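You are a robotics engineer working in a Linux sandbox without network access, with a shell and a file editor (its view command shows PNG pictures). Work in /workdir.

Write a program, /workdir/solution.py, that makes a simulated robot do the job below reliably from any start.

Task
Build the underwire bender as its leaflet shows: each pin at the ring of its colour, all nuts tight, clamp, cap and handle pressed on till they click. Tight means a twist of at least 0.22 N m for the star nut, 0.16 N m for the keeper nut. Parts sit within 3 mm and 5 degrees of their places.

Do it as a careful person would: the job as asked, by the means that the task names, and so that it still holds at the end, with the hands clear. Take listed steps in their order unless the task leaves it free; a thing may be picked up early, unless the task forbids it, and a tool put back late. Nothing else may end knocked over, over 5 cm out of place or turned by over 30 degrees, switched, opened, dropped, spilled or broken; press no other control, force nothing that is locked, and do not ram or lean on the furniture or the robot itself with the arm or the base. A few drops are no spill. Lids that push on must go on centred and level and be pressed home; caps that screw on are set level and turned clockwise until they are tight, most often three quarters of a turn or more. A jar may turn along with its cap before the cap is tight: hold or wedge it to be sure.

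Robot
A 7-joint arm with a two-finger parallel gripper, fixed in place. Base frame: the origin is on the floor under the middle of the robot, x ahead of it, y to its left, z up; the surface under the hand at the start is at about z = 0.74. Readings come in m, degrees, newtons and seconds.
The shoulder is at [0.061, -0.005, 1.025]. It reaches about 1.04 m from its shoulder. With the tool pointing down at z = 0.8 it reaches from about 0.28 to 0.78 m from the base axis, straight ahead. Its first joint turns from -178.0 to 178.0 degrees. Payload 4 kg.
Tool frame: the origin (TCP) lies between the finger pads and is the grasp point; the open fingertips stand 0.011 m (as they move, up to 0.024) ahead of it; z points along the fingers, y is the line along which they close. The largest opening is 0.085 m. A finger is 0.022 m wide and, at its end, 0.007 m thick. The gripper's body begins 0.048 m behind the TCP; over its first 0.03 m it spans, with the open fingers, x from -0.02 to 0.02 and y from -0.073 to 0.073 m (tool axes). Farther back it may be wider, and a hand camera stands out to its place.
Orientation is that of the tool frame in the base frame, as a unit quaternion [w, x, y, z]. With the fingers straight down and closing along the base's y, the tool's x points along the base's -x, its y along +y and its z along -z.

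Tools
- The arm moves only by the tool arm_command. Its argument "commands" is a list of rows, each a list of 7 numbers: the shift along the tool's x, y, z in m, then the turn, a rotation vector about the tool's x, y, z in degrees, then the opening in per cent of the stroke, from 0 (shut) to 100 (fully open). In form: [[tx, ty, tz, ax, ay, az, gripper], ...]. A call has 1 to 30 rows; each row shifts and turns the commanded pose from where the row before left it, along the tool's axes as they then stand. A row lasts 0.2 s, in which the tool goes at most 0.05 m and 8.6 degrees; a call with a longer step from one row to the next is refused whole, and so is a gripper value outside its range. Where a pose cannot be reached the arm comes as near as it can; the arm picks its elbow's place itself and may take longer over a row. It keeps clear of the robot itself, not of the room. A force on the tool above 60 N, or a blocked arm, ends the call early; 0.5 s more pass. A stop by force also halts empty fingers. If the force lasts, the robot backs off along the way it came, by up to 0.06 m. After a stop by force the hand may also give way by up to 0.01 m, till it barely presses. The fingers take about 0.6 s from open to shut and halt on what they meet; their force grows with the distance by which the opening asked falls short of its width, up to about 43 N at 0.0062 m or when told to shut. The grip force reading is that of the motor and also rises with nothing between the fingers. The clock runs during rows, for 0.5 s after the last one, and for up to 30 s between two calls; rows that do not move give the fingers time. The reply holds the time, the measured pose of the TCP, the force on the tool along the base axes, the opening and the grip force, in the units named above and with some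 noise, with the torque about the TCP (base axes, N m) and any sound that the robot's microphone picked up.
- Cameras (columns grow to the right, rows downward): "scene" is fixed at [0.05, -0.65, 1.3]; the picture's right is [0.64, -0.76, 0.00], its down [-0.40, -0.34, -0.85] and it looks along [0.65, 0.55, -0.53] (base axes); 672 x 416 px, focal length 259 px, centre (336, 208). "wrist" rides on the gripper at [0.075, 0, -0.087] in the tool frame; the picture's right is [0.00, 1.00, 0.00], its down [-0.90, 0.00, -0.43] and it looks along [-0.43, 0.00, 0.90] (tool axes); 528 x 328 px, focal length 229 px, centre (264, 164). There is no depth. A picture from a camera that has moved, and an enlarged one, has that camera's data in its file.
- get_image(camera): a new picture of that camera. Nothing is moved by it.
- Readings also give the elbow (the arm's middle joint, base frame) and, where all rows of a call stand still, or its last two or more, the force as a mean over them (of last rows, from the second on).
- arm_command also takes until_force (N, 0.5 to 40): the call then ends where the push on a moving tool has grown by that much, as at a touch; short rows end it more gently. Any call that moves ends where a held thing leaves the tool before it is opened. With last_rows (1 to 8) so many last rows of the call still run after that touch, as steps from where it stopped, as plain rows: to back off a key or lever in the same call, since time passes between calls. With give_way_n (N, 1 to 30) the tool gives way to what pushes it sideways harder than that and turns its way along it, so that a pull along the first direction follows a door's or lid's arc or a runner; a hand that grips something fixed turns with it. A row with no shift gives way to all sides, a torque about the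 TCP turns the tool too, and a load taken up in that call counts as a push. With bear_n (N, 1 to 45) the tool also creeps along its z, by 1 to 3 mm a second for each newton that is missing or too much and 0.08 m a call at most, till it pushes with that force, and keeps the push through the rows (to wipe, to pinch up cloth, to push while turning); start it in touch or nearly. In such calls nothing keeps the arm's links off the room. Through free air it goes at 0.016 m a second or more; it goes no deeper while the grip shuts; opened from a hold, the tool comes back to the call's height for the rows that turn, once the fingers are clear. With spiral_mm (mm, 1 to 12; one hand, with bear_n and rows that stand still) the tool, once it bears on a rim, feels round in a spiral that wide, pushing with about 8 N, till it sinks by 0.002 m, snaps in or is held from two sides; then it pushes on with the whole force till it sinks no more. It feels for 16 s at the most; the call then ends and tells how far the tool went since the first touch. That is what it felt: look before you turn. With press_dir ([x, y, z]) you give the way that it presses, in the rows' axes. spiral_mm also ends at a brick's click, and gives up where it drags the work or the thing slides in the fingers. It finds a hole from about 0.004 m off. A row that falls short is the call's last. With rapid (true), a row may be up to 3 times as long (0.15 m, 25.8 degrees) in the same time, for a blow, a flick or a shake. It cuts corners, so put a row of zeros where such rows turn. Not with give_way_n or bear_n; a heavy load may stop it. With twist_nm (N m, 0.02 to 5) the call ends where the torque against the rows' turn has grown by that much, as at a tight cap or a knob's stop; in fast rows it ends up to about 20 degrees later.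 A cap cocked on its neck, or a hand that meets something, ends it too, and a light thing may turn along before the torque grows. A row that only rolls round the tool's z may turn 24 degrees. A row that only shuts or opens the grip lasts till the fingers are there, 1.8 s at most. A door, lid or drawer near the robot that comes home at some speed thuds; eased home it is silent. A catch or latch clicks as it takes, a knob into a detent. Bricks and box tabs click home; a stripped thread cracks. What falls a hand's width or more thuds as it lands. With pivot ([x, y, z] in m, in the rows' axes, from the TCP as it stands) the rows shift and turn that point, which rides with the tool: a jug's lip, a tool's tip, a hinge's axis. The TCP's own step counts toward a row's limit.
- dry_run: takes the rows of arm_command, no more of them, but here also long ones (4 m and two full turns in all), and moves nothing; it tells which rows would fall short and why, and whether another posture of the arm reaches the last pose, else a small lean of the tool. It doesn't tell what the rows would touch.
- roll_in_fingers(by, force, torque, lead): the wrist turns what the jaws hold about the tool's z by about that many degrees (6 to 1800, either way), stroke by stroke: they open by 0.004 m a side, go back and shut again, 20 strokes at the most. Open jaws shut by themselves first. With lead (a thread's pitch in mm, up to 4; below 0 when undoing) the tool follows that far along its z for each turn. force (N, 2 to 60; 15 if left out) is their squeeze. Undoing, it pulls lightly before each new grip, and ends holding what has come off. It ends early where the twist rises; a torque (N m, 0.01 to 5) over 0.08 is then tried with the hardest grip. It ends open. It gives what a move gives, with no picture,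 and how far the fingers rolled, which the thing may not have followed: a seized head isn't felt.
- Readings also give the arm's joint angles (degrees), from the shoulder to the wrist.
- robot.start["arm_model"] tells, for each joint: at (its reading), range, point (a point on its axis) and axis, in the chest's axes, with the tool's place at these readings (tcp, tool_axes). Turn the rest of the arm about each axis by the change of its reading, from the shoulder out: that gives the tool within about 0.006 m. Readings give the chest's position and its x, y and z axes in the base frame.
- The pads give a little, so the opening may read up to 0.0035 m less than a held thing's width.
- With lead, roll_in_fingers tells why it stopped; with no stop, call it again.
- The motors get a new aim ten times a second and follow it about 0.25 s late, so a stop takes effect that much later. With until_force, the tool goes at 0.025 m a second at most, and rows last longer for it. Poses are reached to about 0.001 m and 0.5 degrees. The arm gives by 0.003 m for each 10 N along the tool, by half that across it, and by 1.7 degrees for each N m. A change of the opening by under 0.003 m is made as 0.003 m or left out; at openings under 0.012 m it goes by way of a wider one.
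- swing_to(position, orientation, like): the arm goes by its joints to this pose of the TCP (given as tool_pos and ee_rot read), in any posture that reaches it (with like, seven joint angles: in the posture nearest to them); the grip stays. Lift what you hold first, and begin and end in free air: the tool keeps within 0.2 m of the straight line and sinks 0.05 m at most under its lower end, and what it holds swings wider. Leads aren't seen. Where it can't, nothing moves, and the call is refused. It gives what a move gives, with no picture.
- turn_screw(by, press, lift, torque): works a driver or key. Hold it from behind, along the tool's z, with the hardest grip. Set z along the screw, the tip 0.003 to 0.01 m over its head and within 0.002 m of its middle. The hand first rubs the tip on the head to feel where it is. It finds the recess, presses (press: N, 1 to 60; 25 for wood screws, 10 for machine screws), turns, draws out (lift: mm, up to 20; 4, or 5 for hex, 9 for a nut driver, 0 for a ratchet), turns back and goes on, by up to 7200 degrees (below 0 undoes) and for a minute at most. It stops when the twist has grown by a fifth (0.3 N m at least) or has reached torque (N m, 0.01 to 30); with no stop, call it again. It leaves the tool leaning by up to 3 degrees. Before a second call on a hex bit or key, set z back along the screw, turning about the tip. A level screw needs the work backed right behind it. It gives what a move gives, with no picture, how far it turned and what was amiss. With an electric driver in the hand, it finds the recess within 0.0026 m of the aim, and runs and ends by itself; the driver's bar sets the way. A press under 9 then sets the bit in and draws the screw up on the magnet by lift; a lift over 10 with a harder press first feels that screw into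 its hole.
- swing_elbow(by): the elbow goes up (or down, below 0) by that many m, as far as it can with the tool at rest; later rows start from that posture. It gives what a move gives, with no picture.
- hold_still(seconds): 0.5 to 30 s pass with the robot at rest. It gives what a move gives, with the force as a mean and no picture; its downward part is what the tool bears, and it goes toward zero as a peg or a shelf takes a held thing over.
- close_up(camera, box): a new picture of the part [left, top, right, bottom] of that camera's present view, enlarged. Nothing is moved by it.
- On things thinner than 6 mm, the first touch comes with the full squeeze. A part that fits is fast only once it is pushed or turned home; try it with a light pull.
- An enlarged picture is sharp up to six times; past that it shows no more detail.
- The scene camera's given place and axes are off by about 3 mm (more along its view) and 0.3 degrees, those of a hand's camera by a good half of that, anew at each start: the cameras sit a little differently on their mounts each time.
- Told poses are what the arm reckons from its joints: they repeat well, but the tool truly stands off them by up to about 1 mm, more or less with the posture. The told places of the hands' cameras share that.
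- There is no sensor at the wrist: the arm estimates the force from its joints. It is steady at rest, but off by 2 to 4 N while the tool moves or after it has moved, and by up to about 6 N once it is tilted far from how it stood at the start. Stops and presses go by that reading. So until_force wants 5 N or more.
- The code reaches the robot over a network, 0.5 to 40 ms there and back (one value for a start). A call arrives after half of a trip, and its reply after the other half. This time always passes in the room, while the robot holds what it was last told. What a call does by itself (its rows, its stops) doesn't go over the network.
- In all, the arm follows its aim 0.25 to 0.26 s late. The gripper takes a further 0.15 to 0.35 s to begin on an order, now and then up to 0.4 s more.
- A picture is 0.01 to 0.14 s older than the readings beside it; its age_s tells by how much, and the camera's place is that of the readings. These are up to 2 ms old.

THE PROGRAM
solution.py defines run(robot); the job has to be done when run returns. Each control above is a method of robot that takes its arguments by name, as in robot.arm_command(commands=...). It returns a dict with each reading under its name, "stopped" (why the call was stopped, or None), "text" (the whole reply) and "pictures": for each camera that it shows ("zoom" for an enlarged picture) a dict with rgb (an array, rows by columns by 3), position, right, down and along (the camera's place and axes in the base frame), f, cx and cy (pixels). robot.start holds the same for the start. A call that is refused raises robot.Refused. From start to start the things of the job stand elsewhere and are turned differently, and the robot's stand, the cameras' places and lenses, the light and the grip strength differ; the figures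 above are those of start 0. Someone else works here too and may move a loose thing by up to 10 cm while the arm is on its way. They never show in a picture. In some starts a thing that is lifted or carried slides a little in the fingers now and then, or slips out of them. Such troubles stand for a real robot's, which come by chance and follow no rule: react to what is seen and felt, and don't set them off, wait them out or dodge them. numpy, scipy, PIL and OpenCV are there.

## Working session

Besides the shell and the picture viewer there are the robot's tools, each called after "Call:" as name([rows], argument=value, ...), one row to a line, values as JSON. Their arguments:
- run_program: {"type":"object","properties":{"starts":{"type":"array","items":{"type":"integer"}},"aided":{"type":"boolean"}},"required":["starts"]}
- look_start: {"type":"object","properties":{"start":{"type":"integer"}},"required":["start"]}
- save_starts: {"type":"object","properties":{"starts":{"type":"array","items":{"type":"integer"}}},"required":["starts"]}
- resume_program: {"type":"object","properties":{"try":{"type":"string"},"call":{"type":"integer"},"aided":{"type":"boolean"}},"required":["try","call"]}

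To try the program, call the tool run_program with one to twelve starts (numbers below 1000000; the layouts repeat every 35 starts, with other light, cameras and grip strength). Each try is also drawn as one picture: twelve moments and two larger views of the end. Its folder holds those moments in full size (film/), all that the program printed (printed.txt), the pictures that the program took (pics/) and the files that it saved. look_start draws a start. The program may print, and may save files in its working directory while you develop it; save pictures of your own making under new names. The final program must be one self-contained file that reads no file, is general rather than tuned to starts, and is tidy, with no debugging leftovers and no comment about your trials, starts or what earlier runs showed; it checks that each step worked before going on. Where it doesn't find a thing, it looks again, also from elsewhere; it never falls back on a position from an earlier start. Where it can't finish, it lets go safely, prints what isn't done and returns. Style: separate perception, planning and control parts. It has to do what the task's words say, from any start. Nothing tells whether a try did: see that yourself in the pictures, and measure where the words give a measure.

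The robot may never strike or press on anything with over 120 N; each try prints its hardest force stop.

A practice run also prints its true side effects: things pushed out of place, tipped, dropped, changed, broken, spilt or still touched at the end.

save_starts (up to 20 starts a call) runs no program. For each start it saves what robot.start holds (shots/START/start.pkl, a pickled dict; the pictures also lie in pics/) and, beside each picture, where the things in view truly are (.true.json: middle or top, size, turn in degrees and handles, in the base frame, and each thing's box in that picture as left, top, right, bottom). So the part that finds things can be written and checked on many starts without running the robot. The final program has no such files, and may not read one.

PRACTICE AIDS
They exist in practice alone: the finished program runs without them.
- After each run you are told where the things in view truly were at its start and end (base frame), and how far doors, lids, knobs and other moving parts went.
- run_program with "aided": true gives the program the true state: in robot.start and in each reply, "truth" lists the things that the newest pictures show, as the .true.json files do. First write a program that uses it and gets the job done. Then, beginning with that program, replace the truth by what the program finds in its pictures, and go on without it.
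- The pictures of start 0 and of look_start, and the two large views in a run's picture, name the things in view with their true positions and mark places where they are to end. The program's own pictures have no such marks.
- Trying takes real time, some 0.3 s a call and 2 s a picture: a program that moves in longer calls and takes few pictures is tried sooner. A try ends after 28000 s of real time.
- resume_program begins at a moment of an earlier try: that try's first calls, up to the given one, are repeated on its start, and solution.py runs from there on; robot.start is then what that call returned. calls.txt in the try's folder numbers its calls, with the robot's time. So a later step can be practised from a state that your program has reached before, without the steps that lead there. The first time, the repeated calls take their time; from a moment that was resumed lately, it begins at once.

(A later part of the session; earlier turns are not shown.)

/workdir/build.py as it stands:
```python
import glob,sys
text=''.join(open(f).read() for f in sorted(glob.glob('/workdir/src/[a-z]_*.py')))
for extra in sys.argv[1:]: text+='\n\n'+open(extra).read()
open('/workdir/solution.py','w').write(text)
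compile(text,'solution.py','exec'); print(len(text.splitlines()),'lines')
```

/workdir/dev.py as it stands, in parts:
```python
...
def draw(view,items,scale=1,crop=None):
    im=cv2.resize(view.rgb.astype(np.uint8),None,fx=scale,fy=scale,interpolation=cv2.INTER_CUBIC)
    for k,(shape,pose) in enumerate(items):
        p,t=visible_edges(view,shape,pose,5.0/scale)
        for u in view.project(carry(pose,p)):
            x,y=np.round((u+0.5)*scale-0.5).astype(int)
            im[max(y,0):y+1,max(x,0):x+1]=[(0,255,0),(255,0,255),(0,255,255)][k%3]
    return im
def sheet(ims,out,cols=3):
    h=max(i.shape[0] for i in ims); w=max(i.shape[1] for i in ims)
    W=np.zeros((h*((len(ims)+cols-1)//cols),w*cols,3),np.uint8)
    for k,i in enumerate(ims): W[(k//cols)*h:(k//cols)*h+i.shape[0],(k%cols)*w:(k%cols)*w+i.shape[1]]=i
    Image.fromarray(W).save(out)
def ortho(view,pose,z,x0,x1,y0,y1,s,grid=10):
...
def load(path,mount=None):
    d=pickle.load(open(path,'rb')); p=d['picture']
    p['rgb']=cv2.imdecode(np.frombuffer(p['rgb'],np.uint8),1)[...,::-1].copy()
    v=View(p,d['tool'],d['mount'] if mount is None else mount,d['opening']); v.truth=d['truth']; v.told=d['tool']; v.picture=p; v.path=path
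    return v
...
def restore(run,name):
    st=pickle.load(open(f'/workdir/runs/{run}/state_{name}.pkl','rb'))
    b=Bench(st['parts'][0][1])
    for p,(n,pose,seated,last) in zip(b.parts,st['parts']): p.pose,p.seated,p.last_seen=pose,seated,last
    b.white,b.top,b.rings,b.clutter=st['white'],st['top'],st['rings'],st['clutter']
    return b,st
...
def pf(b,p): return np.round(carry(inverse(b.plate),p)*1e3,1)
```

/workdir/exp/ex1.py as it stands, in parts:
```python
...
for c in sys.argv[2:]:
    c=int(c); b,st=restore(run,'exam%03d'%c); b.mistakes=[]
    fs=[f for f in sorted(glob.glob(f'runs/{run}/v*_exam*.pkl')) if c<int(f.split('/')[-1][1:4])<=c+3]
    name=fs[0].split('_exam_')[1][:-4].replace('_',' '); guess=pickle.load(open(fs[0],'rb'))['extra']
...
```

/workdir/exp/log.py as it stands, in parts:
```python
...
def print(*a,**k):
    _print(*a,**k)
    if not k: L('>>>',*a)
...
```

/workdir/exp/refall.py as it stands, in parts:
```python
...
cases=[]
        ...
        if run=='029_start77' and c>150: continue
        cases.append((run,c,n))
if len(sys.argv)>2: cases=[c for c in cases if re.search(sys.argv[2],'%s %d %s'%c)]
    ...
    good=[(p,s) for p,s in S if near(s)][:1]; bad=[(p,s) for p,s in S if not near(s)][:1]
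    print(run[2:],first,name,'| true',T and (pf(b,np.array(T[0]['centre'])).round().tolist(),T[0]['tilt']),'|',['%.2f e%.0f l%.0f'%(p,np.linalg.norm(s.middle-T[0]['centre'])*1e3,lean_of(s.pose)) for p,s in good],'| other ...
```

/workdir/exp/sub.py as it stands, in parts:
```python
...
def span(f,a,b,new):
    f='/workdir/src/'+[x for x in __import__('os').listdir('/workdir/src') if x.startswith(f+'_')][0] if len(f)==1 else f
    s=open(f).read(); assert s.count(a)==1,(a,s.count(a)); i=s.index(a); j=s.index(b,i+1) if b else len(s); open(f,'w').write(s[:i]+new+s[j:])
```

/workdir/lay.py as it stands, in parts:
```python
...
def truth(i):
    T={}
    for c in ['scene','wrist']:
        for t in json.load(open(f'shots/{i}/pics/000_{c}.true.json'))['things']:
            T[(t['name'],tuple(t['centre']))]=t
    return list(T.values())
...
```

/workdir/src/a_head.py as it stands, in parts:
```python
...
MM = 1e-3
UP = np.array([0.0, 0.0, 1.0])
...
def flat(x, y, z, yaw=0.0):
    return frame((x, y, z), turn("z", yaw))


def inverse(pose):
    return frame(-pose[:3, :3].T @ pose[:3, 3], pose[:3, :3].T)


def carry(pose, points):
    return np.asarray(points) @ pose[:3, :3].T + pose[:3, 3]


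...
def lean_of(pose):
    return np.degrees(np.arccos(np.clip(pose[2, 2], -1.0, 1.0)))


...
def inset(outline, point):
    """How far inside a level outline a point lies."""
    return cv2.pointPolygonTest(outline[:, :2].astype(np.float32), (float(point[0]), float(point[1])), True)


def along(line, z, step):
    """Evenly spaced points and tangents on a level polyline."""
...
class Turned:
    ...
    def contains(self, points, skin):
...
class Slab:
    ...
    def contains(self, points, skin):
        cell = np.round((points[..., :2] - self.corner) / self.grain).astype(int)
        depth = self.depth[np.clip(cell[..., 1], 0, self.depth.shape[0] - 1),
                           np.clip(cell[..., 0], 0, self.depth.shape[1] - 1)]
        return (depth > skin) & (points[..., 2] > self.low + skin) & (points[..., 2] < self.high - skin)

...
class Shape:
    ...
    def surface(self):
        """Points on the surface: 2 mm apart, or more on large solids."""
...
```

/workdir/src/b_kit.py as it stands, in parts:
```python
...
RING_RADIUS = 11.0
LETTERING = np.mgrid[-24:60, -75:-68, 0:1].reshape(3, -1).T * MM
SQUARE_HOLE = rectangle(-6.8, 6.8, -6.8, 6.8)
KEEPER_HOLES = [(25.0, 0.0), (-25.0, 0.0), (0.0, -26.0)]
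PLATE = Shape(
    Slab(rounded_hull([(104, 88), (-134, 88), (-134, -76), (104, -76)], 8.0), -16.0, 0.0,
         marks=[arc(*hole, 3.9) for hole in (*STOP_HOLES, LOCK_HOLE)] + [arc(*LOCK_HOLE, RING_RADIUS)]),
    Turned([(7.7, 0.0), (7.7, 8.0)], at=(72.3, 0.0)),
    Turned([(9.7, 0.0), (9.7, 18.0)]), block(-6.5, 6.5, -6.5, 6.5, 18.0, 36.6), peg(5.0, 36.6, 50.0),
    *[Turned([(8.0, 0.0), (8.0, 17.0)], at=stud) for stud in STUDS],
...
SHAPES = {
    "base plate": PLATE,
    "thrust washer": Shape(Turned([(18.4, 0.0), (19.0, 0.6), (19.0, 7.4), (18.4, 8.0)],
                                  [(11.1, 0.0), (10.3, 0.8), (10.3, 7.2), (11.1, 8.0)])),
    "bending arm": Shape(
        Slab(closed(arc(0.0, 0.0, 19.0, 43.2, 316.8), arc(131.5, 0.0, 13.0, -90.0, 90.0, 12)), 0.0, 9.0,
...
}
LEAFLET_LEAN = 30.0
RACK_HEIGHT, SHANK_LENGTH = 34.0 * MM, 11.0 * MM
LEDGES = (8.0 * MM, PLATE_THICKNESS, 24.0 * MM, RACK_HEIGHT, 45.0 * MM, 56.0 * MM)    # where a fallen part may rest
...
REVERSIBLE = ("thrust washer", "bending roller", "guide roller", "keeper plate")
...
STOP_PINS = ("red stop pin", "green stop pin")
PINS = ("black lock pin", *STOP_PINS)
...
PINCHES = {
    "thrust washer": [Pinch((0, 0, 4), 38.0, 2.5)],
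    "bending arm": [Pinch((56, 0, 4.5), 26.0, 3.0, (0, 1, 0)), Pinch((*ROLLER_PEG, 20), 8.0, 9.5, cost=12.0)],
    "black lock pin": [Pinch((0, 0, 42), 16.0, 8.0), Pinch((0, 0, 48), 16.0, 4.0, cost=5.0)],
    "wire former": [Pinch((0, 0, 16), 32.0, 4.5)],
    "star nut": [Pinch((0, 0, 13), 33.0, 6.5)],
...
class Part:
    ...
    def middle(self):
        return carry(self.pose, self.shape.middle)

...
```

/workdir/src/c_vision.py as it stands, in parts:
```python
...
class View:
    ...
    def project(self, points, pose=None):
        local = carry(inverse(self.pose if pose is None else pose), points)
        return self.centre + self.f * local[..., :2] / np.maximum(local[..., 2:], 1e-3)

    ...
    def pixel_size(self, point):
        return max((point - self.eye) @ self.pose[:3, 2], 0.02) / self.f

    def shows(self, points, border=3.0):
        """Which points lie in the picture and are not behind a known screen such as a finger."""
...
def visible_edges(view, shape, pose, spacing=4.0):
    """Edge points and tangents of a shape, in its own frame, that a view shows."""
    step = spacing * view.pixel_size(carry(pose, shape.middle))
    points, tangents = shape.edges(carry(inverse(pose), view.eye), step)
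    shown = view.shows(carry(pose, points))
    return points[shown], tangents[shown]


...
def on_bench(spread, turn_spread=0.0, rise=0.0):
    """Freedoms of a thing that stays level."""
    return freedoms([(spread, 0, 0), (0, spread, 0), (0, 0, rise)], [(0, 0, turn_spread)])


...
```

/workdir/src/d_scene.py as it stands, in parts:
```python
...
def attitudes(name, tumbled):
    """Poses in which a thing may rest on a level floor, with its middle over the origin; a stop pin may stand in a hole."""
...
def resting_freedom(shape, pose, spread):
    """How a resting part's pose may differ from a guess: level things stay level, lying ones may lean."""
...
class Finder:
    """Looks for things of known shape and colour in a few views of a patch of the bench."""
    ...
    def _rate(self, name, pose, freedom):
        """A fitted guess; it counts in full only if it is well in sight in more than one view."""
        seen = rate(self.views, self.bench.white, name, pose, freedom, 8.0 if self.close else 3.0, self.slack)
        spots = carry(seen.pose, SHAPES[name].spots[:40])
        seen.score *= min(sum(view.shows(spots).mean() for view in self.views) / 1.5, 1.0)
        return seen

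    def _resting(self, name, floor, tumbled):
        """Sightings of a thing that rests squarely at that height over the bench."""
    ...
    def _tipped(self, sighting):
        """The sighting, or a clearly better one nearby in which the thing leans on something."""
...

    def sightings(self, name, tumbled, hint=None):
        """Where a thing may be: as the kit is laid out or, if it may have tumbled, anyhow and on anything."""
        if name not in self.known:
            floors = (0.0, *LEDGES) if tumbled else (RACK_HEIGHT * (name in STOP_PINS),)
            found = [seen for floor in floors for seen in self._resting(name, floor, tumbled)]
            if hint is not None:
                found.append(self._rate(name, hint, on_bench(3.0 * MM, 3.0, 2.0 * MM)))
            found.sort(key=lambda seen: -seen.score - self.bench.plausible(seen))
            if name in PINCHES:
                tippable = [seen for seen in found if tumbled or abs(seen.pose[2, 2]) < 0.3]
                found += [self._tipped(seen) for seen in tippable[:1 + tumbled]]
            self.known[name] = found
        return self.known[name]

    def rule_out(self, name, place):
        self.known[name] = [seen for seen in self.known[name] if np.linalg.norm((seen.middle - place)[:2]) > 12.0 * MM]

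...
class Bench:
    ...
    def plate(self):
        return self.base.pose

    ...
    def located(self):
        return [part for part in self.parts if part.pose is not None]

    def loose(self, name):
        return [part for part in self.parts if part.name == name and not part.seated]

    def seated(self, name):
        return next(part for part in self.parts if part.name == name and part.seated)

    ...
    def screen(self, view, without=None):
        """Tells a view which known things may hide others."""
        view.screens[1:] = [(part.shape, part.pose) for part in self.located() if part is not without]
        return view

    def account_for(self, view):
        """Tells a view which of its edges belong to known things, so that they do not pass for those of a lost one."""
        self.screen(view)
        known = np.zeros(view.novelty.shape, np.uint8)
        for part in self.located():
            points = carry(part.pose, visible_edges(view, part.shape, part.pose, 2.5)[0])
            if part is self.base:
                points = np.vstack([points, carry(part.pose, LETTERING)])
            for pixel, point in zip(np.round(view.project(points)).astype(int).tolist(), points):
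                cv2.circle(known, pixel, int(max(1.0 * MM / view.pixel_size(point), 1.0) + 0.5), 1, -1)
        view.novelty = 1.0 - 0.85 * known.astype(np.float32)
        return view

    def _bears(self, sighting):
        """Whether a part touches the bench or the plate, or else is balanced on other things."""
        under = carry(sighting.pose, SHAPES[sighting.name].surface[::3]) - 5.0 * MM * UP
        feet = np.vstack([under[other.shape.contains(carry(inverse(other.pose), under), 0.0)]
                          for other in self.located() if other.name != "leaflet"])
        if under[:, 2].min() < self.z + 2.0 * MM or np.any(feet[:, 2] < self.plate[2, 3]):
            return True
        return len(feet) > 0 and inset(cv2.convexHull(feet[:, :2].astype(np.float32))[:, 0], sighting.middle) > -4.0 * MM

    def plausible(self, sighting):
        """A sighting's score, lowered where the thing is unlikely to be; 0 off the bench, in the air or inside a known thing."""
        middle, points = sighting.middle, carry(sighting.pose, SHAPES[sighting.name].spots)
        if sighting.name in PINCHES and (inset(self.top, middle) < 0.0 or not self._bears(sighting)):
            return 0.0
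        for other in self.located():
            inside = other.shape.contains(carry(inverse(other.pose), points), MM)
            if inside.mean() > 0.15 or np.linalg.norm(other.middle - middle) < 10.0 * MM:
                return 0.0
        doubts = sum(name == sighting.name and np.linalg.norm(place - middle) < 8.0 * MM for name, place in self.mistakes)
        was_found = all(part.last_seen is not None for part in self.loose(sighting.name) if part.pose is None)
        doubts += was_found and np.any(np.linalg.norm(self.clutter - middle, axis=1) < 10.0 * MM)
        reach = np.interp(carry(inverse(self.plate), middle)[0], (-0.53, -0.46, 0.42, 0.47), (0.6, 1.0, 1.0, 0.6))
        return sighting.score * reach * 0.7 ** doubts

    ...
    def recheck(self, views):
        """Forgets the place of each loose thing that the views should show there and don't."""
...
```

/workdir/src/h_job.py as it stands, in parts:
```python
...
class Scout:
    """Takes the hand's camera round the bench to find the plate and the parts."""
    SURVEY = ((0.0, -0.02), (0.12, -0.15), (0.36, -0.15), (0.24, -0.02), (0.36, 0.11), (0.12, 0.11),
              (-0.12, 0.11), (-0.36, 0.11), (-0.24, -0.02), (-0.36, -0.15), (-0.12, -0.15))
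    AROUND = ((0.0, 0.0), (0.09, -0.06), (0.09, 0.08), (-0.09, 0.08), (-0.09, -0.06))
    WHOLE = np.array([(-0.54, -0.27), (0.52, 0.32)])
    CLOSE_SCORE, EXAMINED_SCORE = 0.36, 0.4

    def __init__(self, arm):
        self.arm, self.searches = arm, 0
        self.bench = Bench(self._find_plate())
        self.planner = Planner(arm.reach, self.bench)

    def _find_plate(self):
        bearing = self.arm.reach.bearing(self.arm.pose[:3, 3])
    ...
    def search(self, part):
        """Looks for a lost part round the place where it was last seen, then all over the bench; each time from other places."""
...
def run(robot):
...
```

```bash
sort /tmp/a.txt /tmp/b.txt | sed 's/start//; s/\.0,/,/g; s/\.0\]/]/g; s/  */ /g'
```

```text
5_36 100 keeper nut | true ([-389, 518, -745], 90) | [] | other ['0.45 [ 3. 37. 39.]'] 17s
5_36 105 keeper nut | true ([-389, 518, -745], 90) | [] | other ['0.44 [ 5. 38. 36.]'] 17s
5_36 111 keeper nut | true ([-389, 518, -745], 90) | [] | other ['0.37 [ 2. 37. 45.]'] 17s
5_36 116 keeper nut | true ([-389, 518, -745], 90) | [] | other ['0.40 [ 6. 37. 41.]'] 17s
5_36 121 keeper nut | true ([-389, 518, -745], 90) | [] | other ['0.42 [ 3. 38. 41.]'] 17s
5_36 127 keeper nut | true ([-389, 518, -745], 90) | [] | other ['0.40 [-1. 38. 41.]'] 17s
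5_36 133 keeper nut | true ([-389, 518, -745], 90) | [] | other ['0.44 [ 6. 37. 40.]'] 17s
5_36 138 keeper nut | true ([-389, 518, -745], 90) | [] | other ['0.42 [ 4. 38. 41.]'] 17s
5_36 21 bending arm | true ([-188, -88, 1], 0) | ['0.70 e1 l0'] | other ['0.68 [-187. -89. -23.]'] 19s
5_36 90 keeper nut | true ([-389, 518, -745], 90) | [] | other ['0.39 [ 2. 38. 43.]'] 18s
5_36 95 keeper nut | true ([-389, 518, -745], 90) | [] | other ['0.44 [ 3. 37. 40.]'] 18s
5_38 21 bending arm | true ([-160, -8, 2], 0) | ['0.65 e1 l0'] | other ['0.19 [-339. 52. 24.]'] 20s
5_38 47 wire clamp | true ([-372, -189, -6], 88) | ['0.50 e1 l60'] | other ['0.34 [-388. -179. -5.]'] 8s
5_39 116 keeper nut | true ([245, 58, -6], 0) | ['0.55 e1 l4'] | other ['0.32 [116. 163. -3.]'] 16s
5_39 133 keeper nut | true ([245, 58, -6], 0) | ['0.55 e0 l4'] | other ['0.29 [257. 61. -2.]'] 17s
5_39 149 keeper nut | true ([245, 58, -6], 0) | ['0.52 e1 l0'] | other ['0.33 [117. 163. -3.]'] 17s
5_39 82 keeper nut | true ([245, 58, -6], 0) | ['0.55 e0 l1'] | other ['0.30 [146. 163. -2.]'] 16s
5_39 99 keeper nut | true ([245, 58, -6], 0) | ['0.55 e1 l3'] | other ['0.31 [ 85. 162. -5.]'] 17s
5_47 70 keeper plate | true ([310, 185, -12], 0) | [] | other ['0.01 [283. 43. 14.]'] 7s
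5_51 100 keeper nut | true ([-204, -32, -7], 0) | [] | other ['0.53 [241. -30. -7.]'] 16s
5_51 117 keeper nut | true ([-204, -32, -7], 0) | [] | other ['0.52 [240. -31. -7.]'] 16s
5_51 141 keeper nut | true ([241, -29, -7], 0) | ['0.52 e1 l3'] | other ['0.25 [ 362. -195. -5.]'] 16s
5_51 158 keeper nut | true ([241, -29, -7], 0) | ['0.52 e1 l6'] | other ['0.28 [ 362. -195. -5.]'] 15s
5_51 175 keeper nut | true ([241, -29, -7], 0) | ['0.54 e2 l7'] | other ['0.29 [ 361. -195. -5.]'] 15s
5_51 191 keeper nut | true ([241, -29, -7], 0) | ['0.53 e1 l5'] | other ['0.26 [ 228. -193. -4.]'] 16s
5_51 208 keeper nut | true ([241, -29, -7], 0) | ['0.52 e2 l6'] | other ['0.32 [ 226. -194. -6.]'] 17s
5_51 224 keeper nut | true ([241, -29, -7], 0) | ['0.53 e1 l5'] | other ['0.30 [ 379. -195. -5.]'] 17s
5_51 240 keeper nut | true ([241, -29, -7], 0) | ['0.53 e1 l4'] | other ['0.31 [ 226. -194. -6.]'] 18s
5_51 25 black lock pin | true ([187, -29, 15], 3) | [] | other ['0.31 [-421. -2. -14.]'] 9s
5_51 257 keeper nut | true ([241, -29, -7], 0) | ['0.52 e1 l4'] | other ['0.29 [ 326. -195. -5.]'] 18s
5_51 274 keeper nut | true ([241, -29, -7], 0) | ['0.53 e1 l4'] | other ['0.26 [103. -77. 14.]'] 18s
5_51 290 keeper nut | true ([241, -29, -7], 0) | ['0.52 e1 l3'] | other ['0.28 [ 226. -193. -5.]'] 18s
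5_51 306 keeper nut | true ([241, -29, -7], 0) | ['0.54 e1 l4'] | other ['0.29 [ 362. -195. -5.]'] 18s
8_60 26 black lock pin | true ([129, -57, -8], 90) | ['0.53 e2 l90'] | other ['0.47 [134. -30. -8.]'] 17s
8_61 18 thrust washer | true ([-111, 31, 4], 0) | ['0.60 e1 l0'] | other ['0.22 [138. -82. 2.]'] 11s
8_61 29 bending arm | true ([124, -105, 1], 0) | ['0.67 e0 l1'] | other ['0.20 [ 51. -179. 1.]'] 19s
8_61 45 wire former | true ([-96, -145, -5], 0) | ['0.62 e0 l0'] | other ['0.19 [ 62. -58. 2.]'] 16s
8_61 69 arm handle | true ([228, 137, -4], 89) | ['0.56 e0 l89'] | other ['0.29 [241. 121. 15.]'] 12s
8_62 25 black lock pin | true ([260, -67, -8], 90) | ['0.57 e0 l90'] | other ['0.34 [285. -81. -6.]'] 11s
8_63 17 thrust washer | true ([-299, -62, -11], 180) | ['0.63 e1 l0'] | other ['0.31 [-375. -135. 2.]'] 10s
8_63 28 bending arm | true ([-113, -142, 2], 0) | ['0.69 e0 l0'] | other ['0.68 [-113. -143. -23.]'] 19s
8_63 39 black lock pin | true ([64, -134, -7], 90) | ['0.61 e1 l89'] | other ['0.39 [ 36. -130. -8.]'] 13s
8_64 112 bending arm | true ([-204, 108, 17], 29) | ['0.65 e1 l30'] | other ['0.65 [-205. 96. -4.]'] 17s
8_64 128 bending arm | true ([-204, 108, 17], 29) | ['0.66 e1 l30'] | other ['0.65 [-205. 96. -4.]'] 17s
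8_64 144 bending arm | true ([-204, 108, 17], 29) | ['0.66 e1 l30'] | other ['0.66 [-205. 96. -4.]'] 17s
8_64 161 bending arm | true ([-204, 108, 17], 29) | ['0.66 e1 l30'] | other ['0.67 [-205. 96. -4.]'] 17s
8_64 17 thrust washer | true ([-172, -47, -2], 37) | ['0.59 e0 l143'] | other ['0.18 [-170. -63. 7.]'] 10s
8_64 177 bending arm | true ([-204, 108, 17], 29) | ['0.66 e0 l30'] | other ['0.66 [-205. 96. -4.]'] 17s
8_64 193 bending arm | true ([-204, 108, 17], 29) | ['0.64 e1 l30'] | other ['0.64 [-205. 96. -4.]'] 17s
8_64 209 bending arm | true ([-204, 108, 17], 29) | ['0.66 e1 l30'] | other ['0.65 [-205. 96. -4.]'] 17s
8_64 225 bending arm | true ([-204, 108, 17], 29) | ['0.67 e1 l30'] | other ['0.66 [-205. 96. -4.]'] 17s
8_64 241 bending arm | true ([-204, 108, 17], 29) | ['0.66 e1 l30'] | other ['0.66 [-205. 96. -4.]'] 17s
8_64 30 bending arm | true ([-208, 108, 18], 29) | ['0.63 e1 l29'] | other ['0.61 [-208. 96. -3.]'] 17s
8_64 49 bending arm | true ([-208, 108, 18], 29) | ['0.65 e1 l30'] | other ['0.65 [-208. 96. -3.]'] 17s
8_64 56 bending arm | true ([-204, 108, 17], 29) | ['0.63 e0 l30'] | other ['0.64 [-205. 96. -4.]'] 17s
8_64 73 bending arm | true ([-204, 108, 17], 29) | ['0.66 e1 l30'] | other ['0.67 [-205. 96. -4.]'] 17s
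8_64 79 bending arm | true ([-204, 108, 17], 29) | ['0.66 e1 l30'] | other ['0.66 [-205. 96. -4.]'] 16s
8_64 96 bending arm | true ([-204, 108, 17], 29) | ['0.65 e0 l30'] | other ['0.65 [-205. 96. -4.]'] 16s
8_65 17 thrust washer | true ([-122, 32, 17], 90) | ['0.50 e1 l91'] | other ['0.20 [-146. 59. -0.]'] 10s
8_65 35 black lock pin | true ([271, -96, -749], 90) | [] | other ['0.24 [44. 25. 8.]'] 12s
8_66 17 thrust washer | true ([-240, -30, -11], 180) | ['0.64 e1 l0'] | other ['0.30 [-373. -7. 6.]'] 9s
8_66 32 black lock pin | true ([139, -68, 12], 0) | ['0.56 e1 l0'] | other ['0.24 [ 220. -200. -7.]'] 11s
8_67 18 thrust washer | true ([14, -48, 5], 0) | ['0.57 e2 l178'] | other ['0.24 [ 13. -41. 20.]'] 9s
8_67 28 thrust washer | true ([46, 0, 5], 0) | ['0.38 e1 l1'] | other ['0.23 [-269. -34. 1.]'] 6s
8_67 57 black lock pin | true ([142, 32, 12], 0) | ['0.49 e1 l0'] | other ['0.26 [82. 22. 7.]'] 14s
9_70 120 red stop pin | true ([-19, 130, -8], 90) | ['0.53 e1 l88'] | other ['0.24 [-19. 120. 2.]'] 12s
9_70 133 green stop pin | true ([187, 41, 24], 0) | ['0.45 e1 l0'] | other ['0.25 [29. 76. 7.]'] 11s
9_70 29 wire former | true ([-257, 89, -5], 0) | ['0.68 e1 l0'] | other ['0.64 [-256. 89. -17.]'] 12s
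9_70 48 bending roller | true ([-301, -36, -9], 0) | ['0.62 e1 l0'] | other ['0.25 [-136. 80. 7.]'] 8s
9_70 93 guide roller | true ([24, -100, -9], 0) | ['0.60 e2 l166'] | other ['0.17 [ -97. -200. -2.]'] 9s
9_71 21 bending arm | true ([-190, -61, 1], 0) | ['0.71 e2 l0'] | other ['0.25 [-174. -64. 2.]'] 17s
9_71 43 star nut | true ([-189, -56, -7], 0) | ['0.69 e2 l1'] | other ['0.29 [-181. -69. -2.]'] 13s
9_71 56 bending roller | true ([-335, -119, -9], 0) | ['0.65 e2 l0'] | other ['0.16 [-435. -7. -9.]'] 7s
9_71 99 guide roller | true ([181, 133, -5], 90) | ['0.40 e2 l91'] | other ['0.28 [172. 143. -7.]'] 8s
9_77 108 guide roller | true ([176, -92, -8], 0) | ['0.61 e2 l3'] | other ['0.23 [180. -81. -3.]'] 10s
9_77 117 guide roller | true ([192, -99, -8], 0) | ['0.61 e2 l0'] | other ['0.31 [ 255. -200. -2.]'] 8s
9_77 138 keeper nut | true ([226, 67, -4], 65) | ['0.24 e4 l0'] | other ['0.40 [ 12. 145. -8.]'] 13s
9_77 147 keeper nut | true {} | [] | other ['0.36 [ 6. 30. 38.]'] 14s
9_77 34 wire former | true ([-74, 41, 12], 0) | ['0.70 e2 l0'] | other ['0.65 [-75. 43. -1.]'] 14s
9_77 43 wire former | true ([-98, 21, 12], 0) | ['0.64 e2 l0'] | other ['0.61 [-98. 22. -0.]'] 14s
9_77 56 star nut | true ([-222, -141, -6], 180) | ['0.53 e2 l180'] | other ['0.02 [-340. -164. 6.]'] 11s
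9_86 121 guide roller | true ([261, 160, -5], 90) | ['0.49 e2 l90'] | other ['0.65 [280. 36. -9.]'] 9s
9_86 150 keeper nut | true ([-52, -37, 9], 0) | ['0.72 e1 l0'] | other ['0.39 [11. 38. 40.]'] 17s
9_86 17 thrust washer | true ([-31, -34, 4], 0) | ['0.62 e1 l0'] | other ['0.23 [-84. 144. 4.]'] 9s
9_86 34 black lock pin | true ([156, -128, -8], 90) | ['0.59 e1 l91'] | other ['0.41 [ 166. -103. -8.]'] 13s
9_86 52 wire former | true ([-283, 137, -5], 0) | ['0.72 e1 l0'] | other ['0.68 [-282. 137. -17.]'] 12s
9_86 73 wire clamp | true ([-58, -56, 8], 0) | ['0.47 e1 l0'] | other ['0.23 [118. 0. 27.]'] 11s
9_86 87 arm handle | true ([247, -6, -4], 88) | ['0.54 e1 l89'] | other ['0.25 [228. -4. 15.]'] 11s
```

```bash
cd /workdir && cat > exp/e1.py <<'EOF'
from exp.sub import *
span('d','    def sightings(self, name, tumbled, hint=None):','    def rule_out(','''    def _toppled(self, sighting):
        """Sightings of a round thing at the same place, on its side and turned every way."""
        name, shape = sighting.name, SHAPES[sighting.name]
        floor = max(carry(sighting.pose, shape.surface)[:, 2].min(), self.bench.z)
        guesses = [flat(*sighting.middle[:2], floor, yaw) @ rest
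                   for rest in attitudes(name, True) if abs(rest[2, 2]) < 0.9 for yaw in range(0, 360, 30)]
        return [self._rate(name, guess, resting_freedom(shape, guess, 3.0 * MM)) for guess in guesses]

    def _likeliest(self, sightings, count):
        """The best sightings, each at another place."""
        chosen = []
        for seen in sorted(sightings, key=lambda seen: -0.1 * seen.score - self.bench.plausible(seen)):
            if len(chosen) < count and all(np.linalg.norm(seen.middle - other.middle) > 10.0 * MM for other in chosen):
                chosen.append(seen)
        return chosen

    def sightings(self, name, tumbled, hint=None):
        """Where a thing may be: as the kit is laid out or, if it may have tumbled, anyhow and on anything."""
        if name not in self.known:
            floors = (0.0, *LEDGES) if tumbled else (RACK_HEIGHT * (name in STOP_PINS),)
            found = [seen for floor in floors for seen in self._resting(name, floor, tumbled)]
            if hint is not None:
                found.append(self._rate(name, hint, on_bench(3.0 * MM, 3.0, 2.0 * MM)))
            if tumbled and SHAPES[name].is_round:
                found += [other for seen in self._likeliest(found, 1 if self.close else 4) for other in self._toppled(seen)]
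            tippable = [seen for seen in found if name in PINCHES and (tumbled or abs(seen.pose[2, 2]) < 0.3)]
            self.known[name] = found + [self._tipped(seen) for seen in self._likeliest(tippable, 1 + tumbled)]
        return self.known[name]

''')
span('d','    def account_for(self, view):','    def _bears(','''    def account_for(self, view):
        """Tells a view which of its edges belong to known things or to print, so that they do not pass for a lost part."""
        self.screen(view)
        known = np.zeros(view.novelty.shape, np.uint8)
        rim, _ = along(np.vstack([self.top, self.top[:1]])[:, :2], self.z, 2.0 * MM)
        marks = [(rim[view.shows(rim)], 5.0 * MM)]
        for part in self.located():
            marks.append((carry(part.pose, visible_edges(view, part.shape, part.pose, 2.5)[0]), 1.0 * MM))
            if part.name in PRINT:
                points = carry(part.pose, PRINT[part.name][0] * MM)
                marks.append((points[view.shows(points)], PRINT[part.name][1] * MM))
        for points, radius in marks:
            for pixel, point in zip(np.round(view.project(points)).astype(int).tolist(), points):
                cv2.circle(known, pixel, int(max(radius / view.pixel_size(point), 1.0) + 0.5), 1, -1)
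        view.novelty = 1.0 - 0.85 * known.astype(np.float32)
        return view

''')
sub('b','''LETTERING = np.mgrid[-24:60, -75:-68, 0:1].reshape(3, -1).T * MM
''','')
sub('b','''LEAFLET_LEAN = 30.0
''','''# Lettering and drawings: points on them and a radius round each, in mm.
PRINT = {"base plate": (np.mgrid[-22:59:2, -72:-71, 0:1].reshape(3, -1).T, 4.0),
         "wire former": (np.mgrid[-4:16:2, 30:31, 10:11].reshape(3, -1).T, 6.0),
         "leaflet": (np.mgrid[-205:206:5, 5:200:5, 0:1].reshape(3, -1).T, 5.0)}
LEAFLET_LEAN = 30.0
''')
sub('d','''        if under[:, 2].min() < self.z + 2.0 * MM or np.any(feet[:, 2] < self.plate[2, 3]):
            return True
''','''        if under[:, 2].min() < self.z + 2.0 * MM or np.any(feet[:, 2] < self.plate[2, 3]):
            return under[:, 2].min() > self.z - 11.0 * MM
''')
sub('d','''        """Whether a part touches the bench or the plate, or else is balanced on other things."""''','''        """Whether a part rests on the bench or the plate, or else is balanced on other things."""''')
EOF
python3 -m exp.e1; cat > exp/o1.py <<'EOF'
from dev import *
b,st=restore('029_start77','exam219'); v=load('runs/029_start77/v220_exam_keeper_nut.pkl',st['mount'])
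a=ortho(v,b.seated('wire former').pose,10,-30,40,15,50,6)
v=b.account_for(load('runs/029_start77/v142_search.pkl',st['mount'])); v2=b.account_for(load('runs/029_start77/v143_search.pkl',st['mount']))
f=lambda v:(v.rgb*(0.4+0.6*v.novelty[...,None])+[60,0,0]*(1-v.novelty[...,None])).clip(0,255).astype(np.uint8)
sheet([a,f(v),f(v2)],'v/a.png',3)
EOF
python3 -m exp.o1
```

```text
(no output)
```

View /workdir/v/a.png

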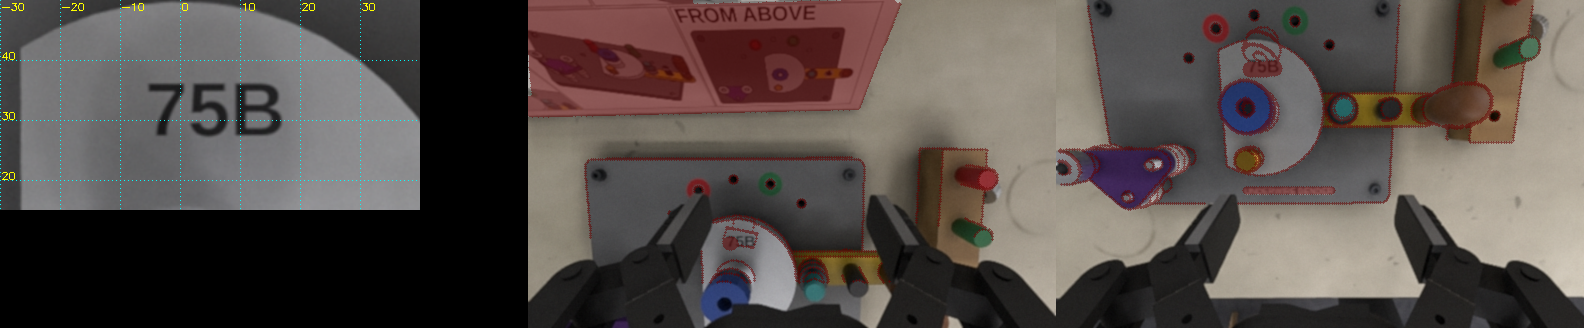

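```bash
cd /workdir && sed -i 's/np.mgrid\[-4:16:2, 30:31, 10:11\]/np.mgrid[-3:16:2, 32:33, 10:11]/' src/b_kit.py && python3 - <<'EOF'
s=open('exp/refall.py').read()
s=s.replace("        cases.append((run,c,n))","        if sum(x[0]==run and x[2]==n for x in cases)<(1 if run<'029' else 3): cases.append((run,c,n))")
s=s.replace("    print(run[2:],first,name","    if good and good[0][0]>0.42 and good[0][0]>bad[0][0]+0.12 and abs(abs(lean_of(good[0][1].pose)-90)-abs(T[0]['tilt']-90))<6: print('ok %.2f %.2f %.0fs'%(good[0][0],bad[0][0],time.time()-t0),flush=True); continue\n    print(run[2:],first,name")
open('exp/refall.py','w').write(s)
EOF
cat > ra <<'EOF'
#!/bin/bash
export OMP_NUM_THREADS=1 OPENBLAS_NUM_THREADS=1; (python3 -m exp.refall 0 $1 > /tmp/a.txt 2>&1 & python3 -m exp.refall 1 $1 > /tmp/b.txt 2>&1; wait)
grep -h ^ok /tmp/a.txt /tmp/b.txt | cut -c4- | tr '\n' '|'; echo; grep -hv ^ok /tmp/a.txt /tmp/b.txt | sort | sed 's/start//; s/\.0,/,/g; s/\.0\]/]/g; s/  */ /g'
EOF
chmod +x ra; ./ra
```

```text
0.70 0.16 18s|0.65 0.19 15s|0.55 0.31 21s|0.66 0.19 16s|0.56 0.32 15s|0.63 0.31 12s|0.61 0.39 15s|0.63 0.26 19s|0.56 0.24 17s|0.49 0.26 17s|0.62 0.27 10s|0.53 0.25 16s|0.71 0.25 18s|0.66 0.28 13s|0.53 0.28 18s|0.61 0.24 15s|0.59 0.41 18s|0.47 0.28 13s|0.60 0.23 14s|0.62 0.19 13s|0.57 0.34 13s|0.67 0.17 18s|0.59 0.19 13s|0.50 0.21 14s|0.64 0.30 12s|0.58 0.28 13s|0.68 0.27 10s|0.61 0.28 13s|0.45 0.25 15s|0.69 0.32 20s|0.61 0.23 14s|0.46 0.27 23s|0.63 0.24 15s|0.72 0.29 12s|0.54 0.36 14s|0.73 0.28 25s|
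5_36 90 keeper nut | true ([-389, 518, -745], 90) | [] | other ['0.30 [-141. 70. -8.]'] 19s
5_38 47 wire clamp | true ([-372, -189, -6], 88) | ['0.40 e10 l85'] | other ['0.33 [-388. -179. -6.]'] 9s
5_47 70 keeper plate | true ([310, 185, -12], 0) | [] | other ['0.01 [283. 43. 14.]'] 6s
5_51 100 keeper nut | true ([-204, -32, -7], 0) | [] | other ['0.51 [241. -30. -7.]'] 20s
5_51 25 black lock pin | true ([187, -29, 15], 3) | [] | other ['0.31 [-421. -2. -14.]'] 11s
8_60 26 black lock pin | true ([129, -57, -8], 90) | ['0.54 e1 l89'] | other ['0.47 [134. -30. -8.]'] 17s
8_65 35 black lock pin | true ([271, -96, -749], 90) | [] | other ['0.24 [44. 25. 8.]'] 16s
9_71 99 guide roller | true ([181, 133, -5], 90) | ['0.39 e2 l91'] | other ['0.18 [ 12. -15. 39.]'] 10s
9_77 147 keeper nut | true {} | [] | other ['0.26 [ 98. -75. 8.]'] 23s
9_77 34 wire former | true ([-74, 41, 12], 0) | ['0.70 e2 l0'] | other ['0.65 [-75. 43. -1.]'] 16s
9_77 43 wire former | true ([-98, 21, 12], 0) | ['0.64 e2 l0'] | other ['0.61 [-98. 22. -0.]'] 15s
9_86 121 guide roller | true ([261, 160, -5], 90) | ['0.50 e2 l91'] | other ['0.65 [280. 36. -9.]'] 12s
```

```bash
cd /workdir && cat > exp/e1.py <<'EOF'
from exp.sub import *
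span('d','    def _bears(self, sighting):','    def plausible(','''    def _bears(self, sighting):
        """Whether a part rests on the bench or the plate, not sunk into them, or else is balanced on other things."""
        points = carry(sighting.pose, SHAPES[sighting.name].surface[::3])
        in_plate = sighting.name not in PINS and PLATE.contains(carry(inverse(self.plate), points), 4.0 * MM).any()
        if in_plate or points[:, 2].min() < self.z - 6.0 * MM:
            return False
        under = points - 5.0 * MM * UP
        feet = np.vstack([under[other.shape.contains(carry(inverse(other.pose), under), 0.0)]
                          for other in self.located() if other.name != "leaflet"])
        if under[:, 2].min() < self.z + 2.0 * MM or np.any(feet[:, 2] < self.plate[2, 3]):
            return True
        return len(feet) > 0 and inset(cv2.convexHull(feet[:, :2].astype(np.float32))[:, 0], sighting.middle) > -4.0 * MM

''')
EOF
python3 -m exp.e1; cat > exp/o1.py <<'EOF'
from dev import *
run,first,name='025_start38',47,'wire clamp'
b,st=restore(run,'search%03d'%first); sh=SHAPES[name]
views=[load(f,st['mount']) for f in sorted(glob.glob(f'runs/{run}/v*.pkl')) if first<int(f.split('/')[-1][1:4])<=first+5]
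b.recheck(views); views=[b.account_for(v) for v in views]
P=carry(b.plate,np.array([-372,-189,-6])*MM); c=carry(inverse(b.origin),P)[:2]
F=Finder(views,b,c-0.17,c+0.17); S=sorted(F.sightings(name,True),key=lambda s:-b.plausible(s))
for s in S[:5]: print('%.2f %.2f'%(s.score,b.plausible(s)),pf(b,s.middle),round(lean_of(s.pose)))
s=S[0]; ims=[]
for v in views:
    v.rgb=(v.rgb*(0.7+0.3*v.novelty[...,None])+[40,0,0]*(1-v.novelty[...,None])).clip(0,255)
    u=v.project(P).astype(int)*6; im=draw(v,[(sh,s.pose)],6); im=im[max(u[1]-130,0):u[1]+130,max(u[0]-130,0):u[0]+130]
    if im.size: ims.append(im)
sheet(ims,'v/a.png',5)
EOF
python3 -m exp.o1
```

```text
0.39 0.39 [-377.3 -186.    -7.5] 87
0.39 0.39 [-377.3 -186.    -7.5] 87
0.38 0.38 [-375.6 -187.4   -7.9] 180
0.38 0.38 [-377.4 -185.5   -7.4] 95
0.37 0.37 [-376.1 -187.4  -10.7] 84
```

View /workdir/v/a.png

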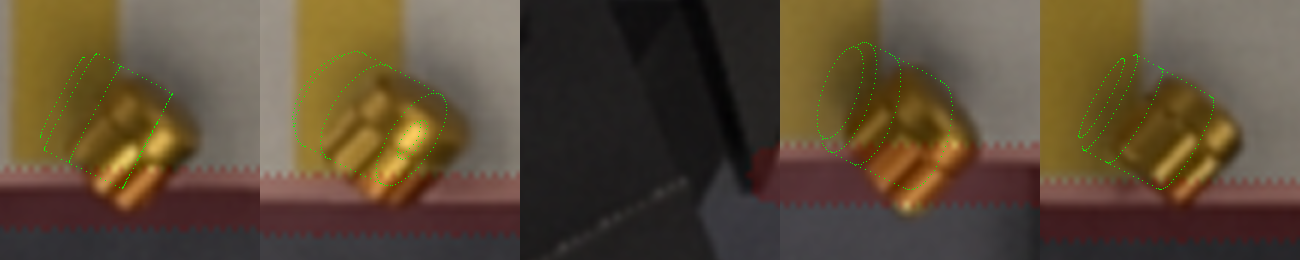

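```bash
cd /workdir && sed -i 's/(rim\[view.shows(rim)\], 5.0 \* MM)/(rim[view.shows(rim)], 4.0 * MM)/' src/d_scene.py && cat > exp/exall.py <<'EOF'
from dev import *
import re
cases=[(f.split('/')[1],int(f[-7:-4])) for f in sorted(glob.glob('runs/*/state_exam*.pkl'))]
if len(sys.argv)>2: cases=[c for c in cases if re.search(sys.argv[2],'%s %d'%c)]
k=int(sys.argv[1])
for run,c in (cases[k::2] if k<2 else cases):
    b,st=restore(run,'exam%03d'%c); b.mistakes=[]
    fs=[f for f in sorted(glob.glob(f'runs/{run}/v*_exam*.pkl')) if c<int(f.split('/')[-1][1:4])<=c+3]
    if not fs: continue
    name=fs[0].split('_exam_')[1][:-4].replace('_',' '); guess=pickle.load(open(fs[0],'rb'))['extra']
    part=min([p for p in b.loose(name) if p.pose is not None],key=lambda p:np.abs(p.pose-guess).sum()); part.pose=None
    views=[b.account_for(load(f,st['mount'])) for f in fs]; reach=0.5*part.shape.size.max()+0.025
    m=carry(guess,part.shape.middle); centre=carry(inverse(b.origin),m)[:2]
    F=Finder(views,b,centre-reach,centre+reach,close=True); s=max(F.sightings(name,True,guess),key=b.plausible)
    T=[x for v in views for x in ((v.truth['things'] if isinstance(v.truth,dict) else v.truth) or []) if x['name']==name and np.linalg.norm(x['centre']-m)<0.03]
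    if not T: print('none %.2f'%b.plausible(s),flush=True); continue
    e=np.linalg.norm(T[0]['centre']-s.middle)*1e3; dl=abs(lean_of(s.pose)-T[0]['tilt'])
    if name in REVERSIBLE: dl=min(dl,abs(180-lean_of(s.pose)-T[0]['tilt']))
    if e<2.6 and dl<4 and b.plausible(s)>0.47: print('ok %.2f'%s.score,flush=True)
    else: print(run,c,name,'%.2f %.2f'%(s.score,b.plausible(s)),pf(b,s.middle),round(lean_of(s.pose)),'e %.1f'%e,T[0]['tilt'],flush=True)
EOF
sed 's/refall/exall/g; s/grep -h ^ok \/tmp\/a.txt \/tmp\/b.txt | cut -c4-/grep -hE "^(ok|none)" \/tmp\/a.txt \/tmp\/b.txt | sort/; s/grep -hv ^ok/grep -hvE "^(ok|none)"/' ra > xa; chmod +x xa; ./xa
```

```text
none 0.09|none 0.13|none 0.13|none 0.14|none 0.14|none 0.14|none 0.14|none 0.14|none 0.14|none 0.14|none 0.15|none 0.15|none 0.15|none 0.16|none 0.16|none 0.17|none 0.18|none 0.22|none 0.22|none 0.22|none 0.23|ok 0.48|ok 0.51|ok 0.52|ok 0.55|ok 0.56|ok 0.56|ok 0.56|ok 0.57|ok 0.58|ok 0.58|ok 0.58|ok 0.60|ok 0.61|ok 0.62|ok 0.62|ok 0.64|ok 0.64|ok 0.65|ok 0.65|ok 0.65|ok 0.66|ok 0.66|ok 0.67|ok 0.67|ok 0.67|ok 0.69|ok 0.69|ok 0.71|ok 0.73|ok 0.74|ok 0.74|
029_77 228 keeper nut 0.17 0.17 [-148.2 -19.7 -6.4] 84 e 64.0 0
```

```bash
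cd /workdir && sed -i 's/CLOSE_SCORE, EXAMINED_SCORE = 0.36, 0.4/CLOSE_SCORE, EXAMINED_SCORE = 0.36, 0.34/' src/h_job.py && cp -r src src_bak_030 && python3 build.py exp/log.py
```

```text
2352 lines
```

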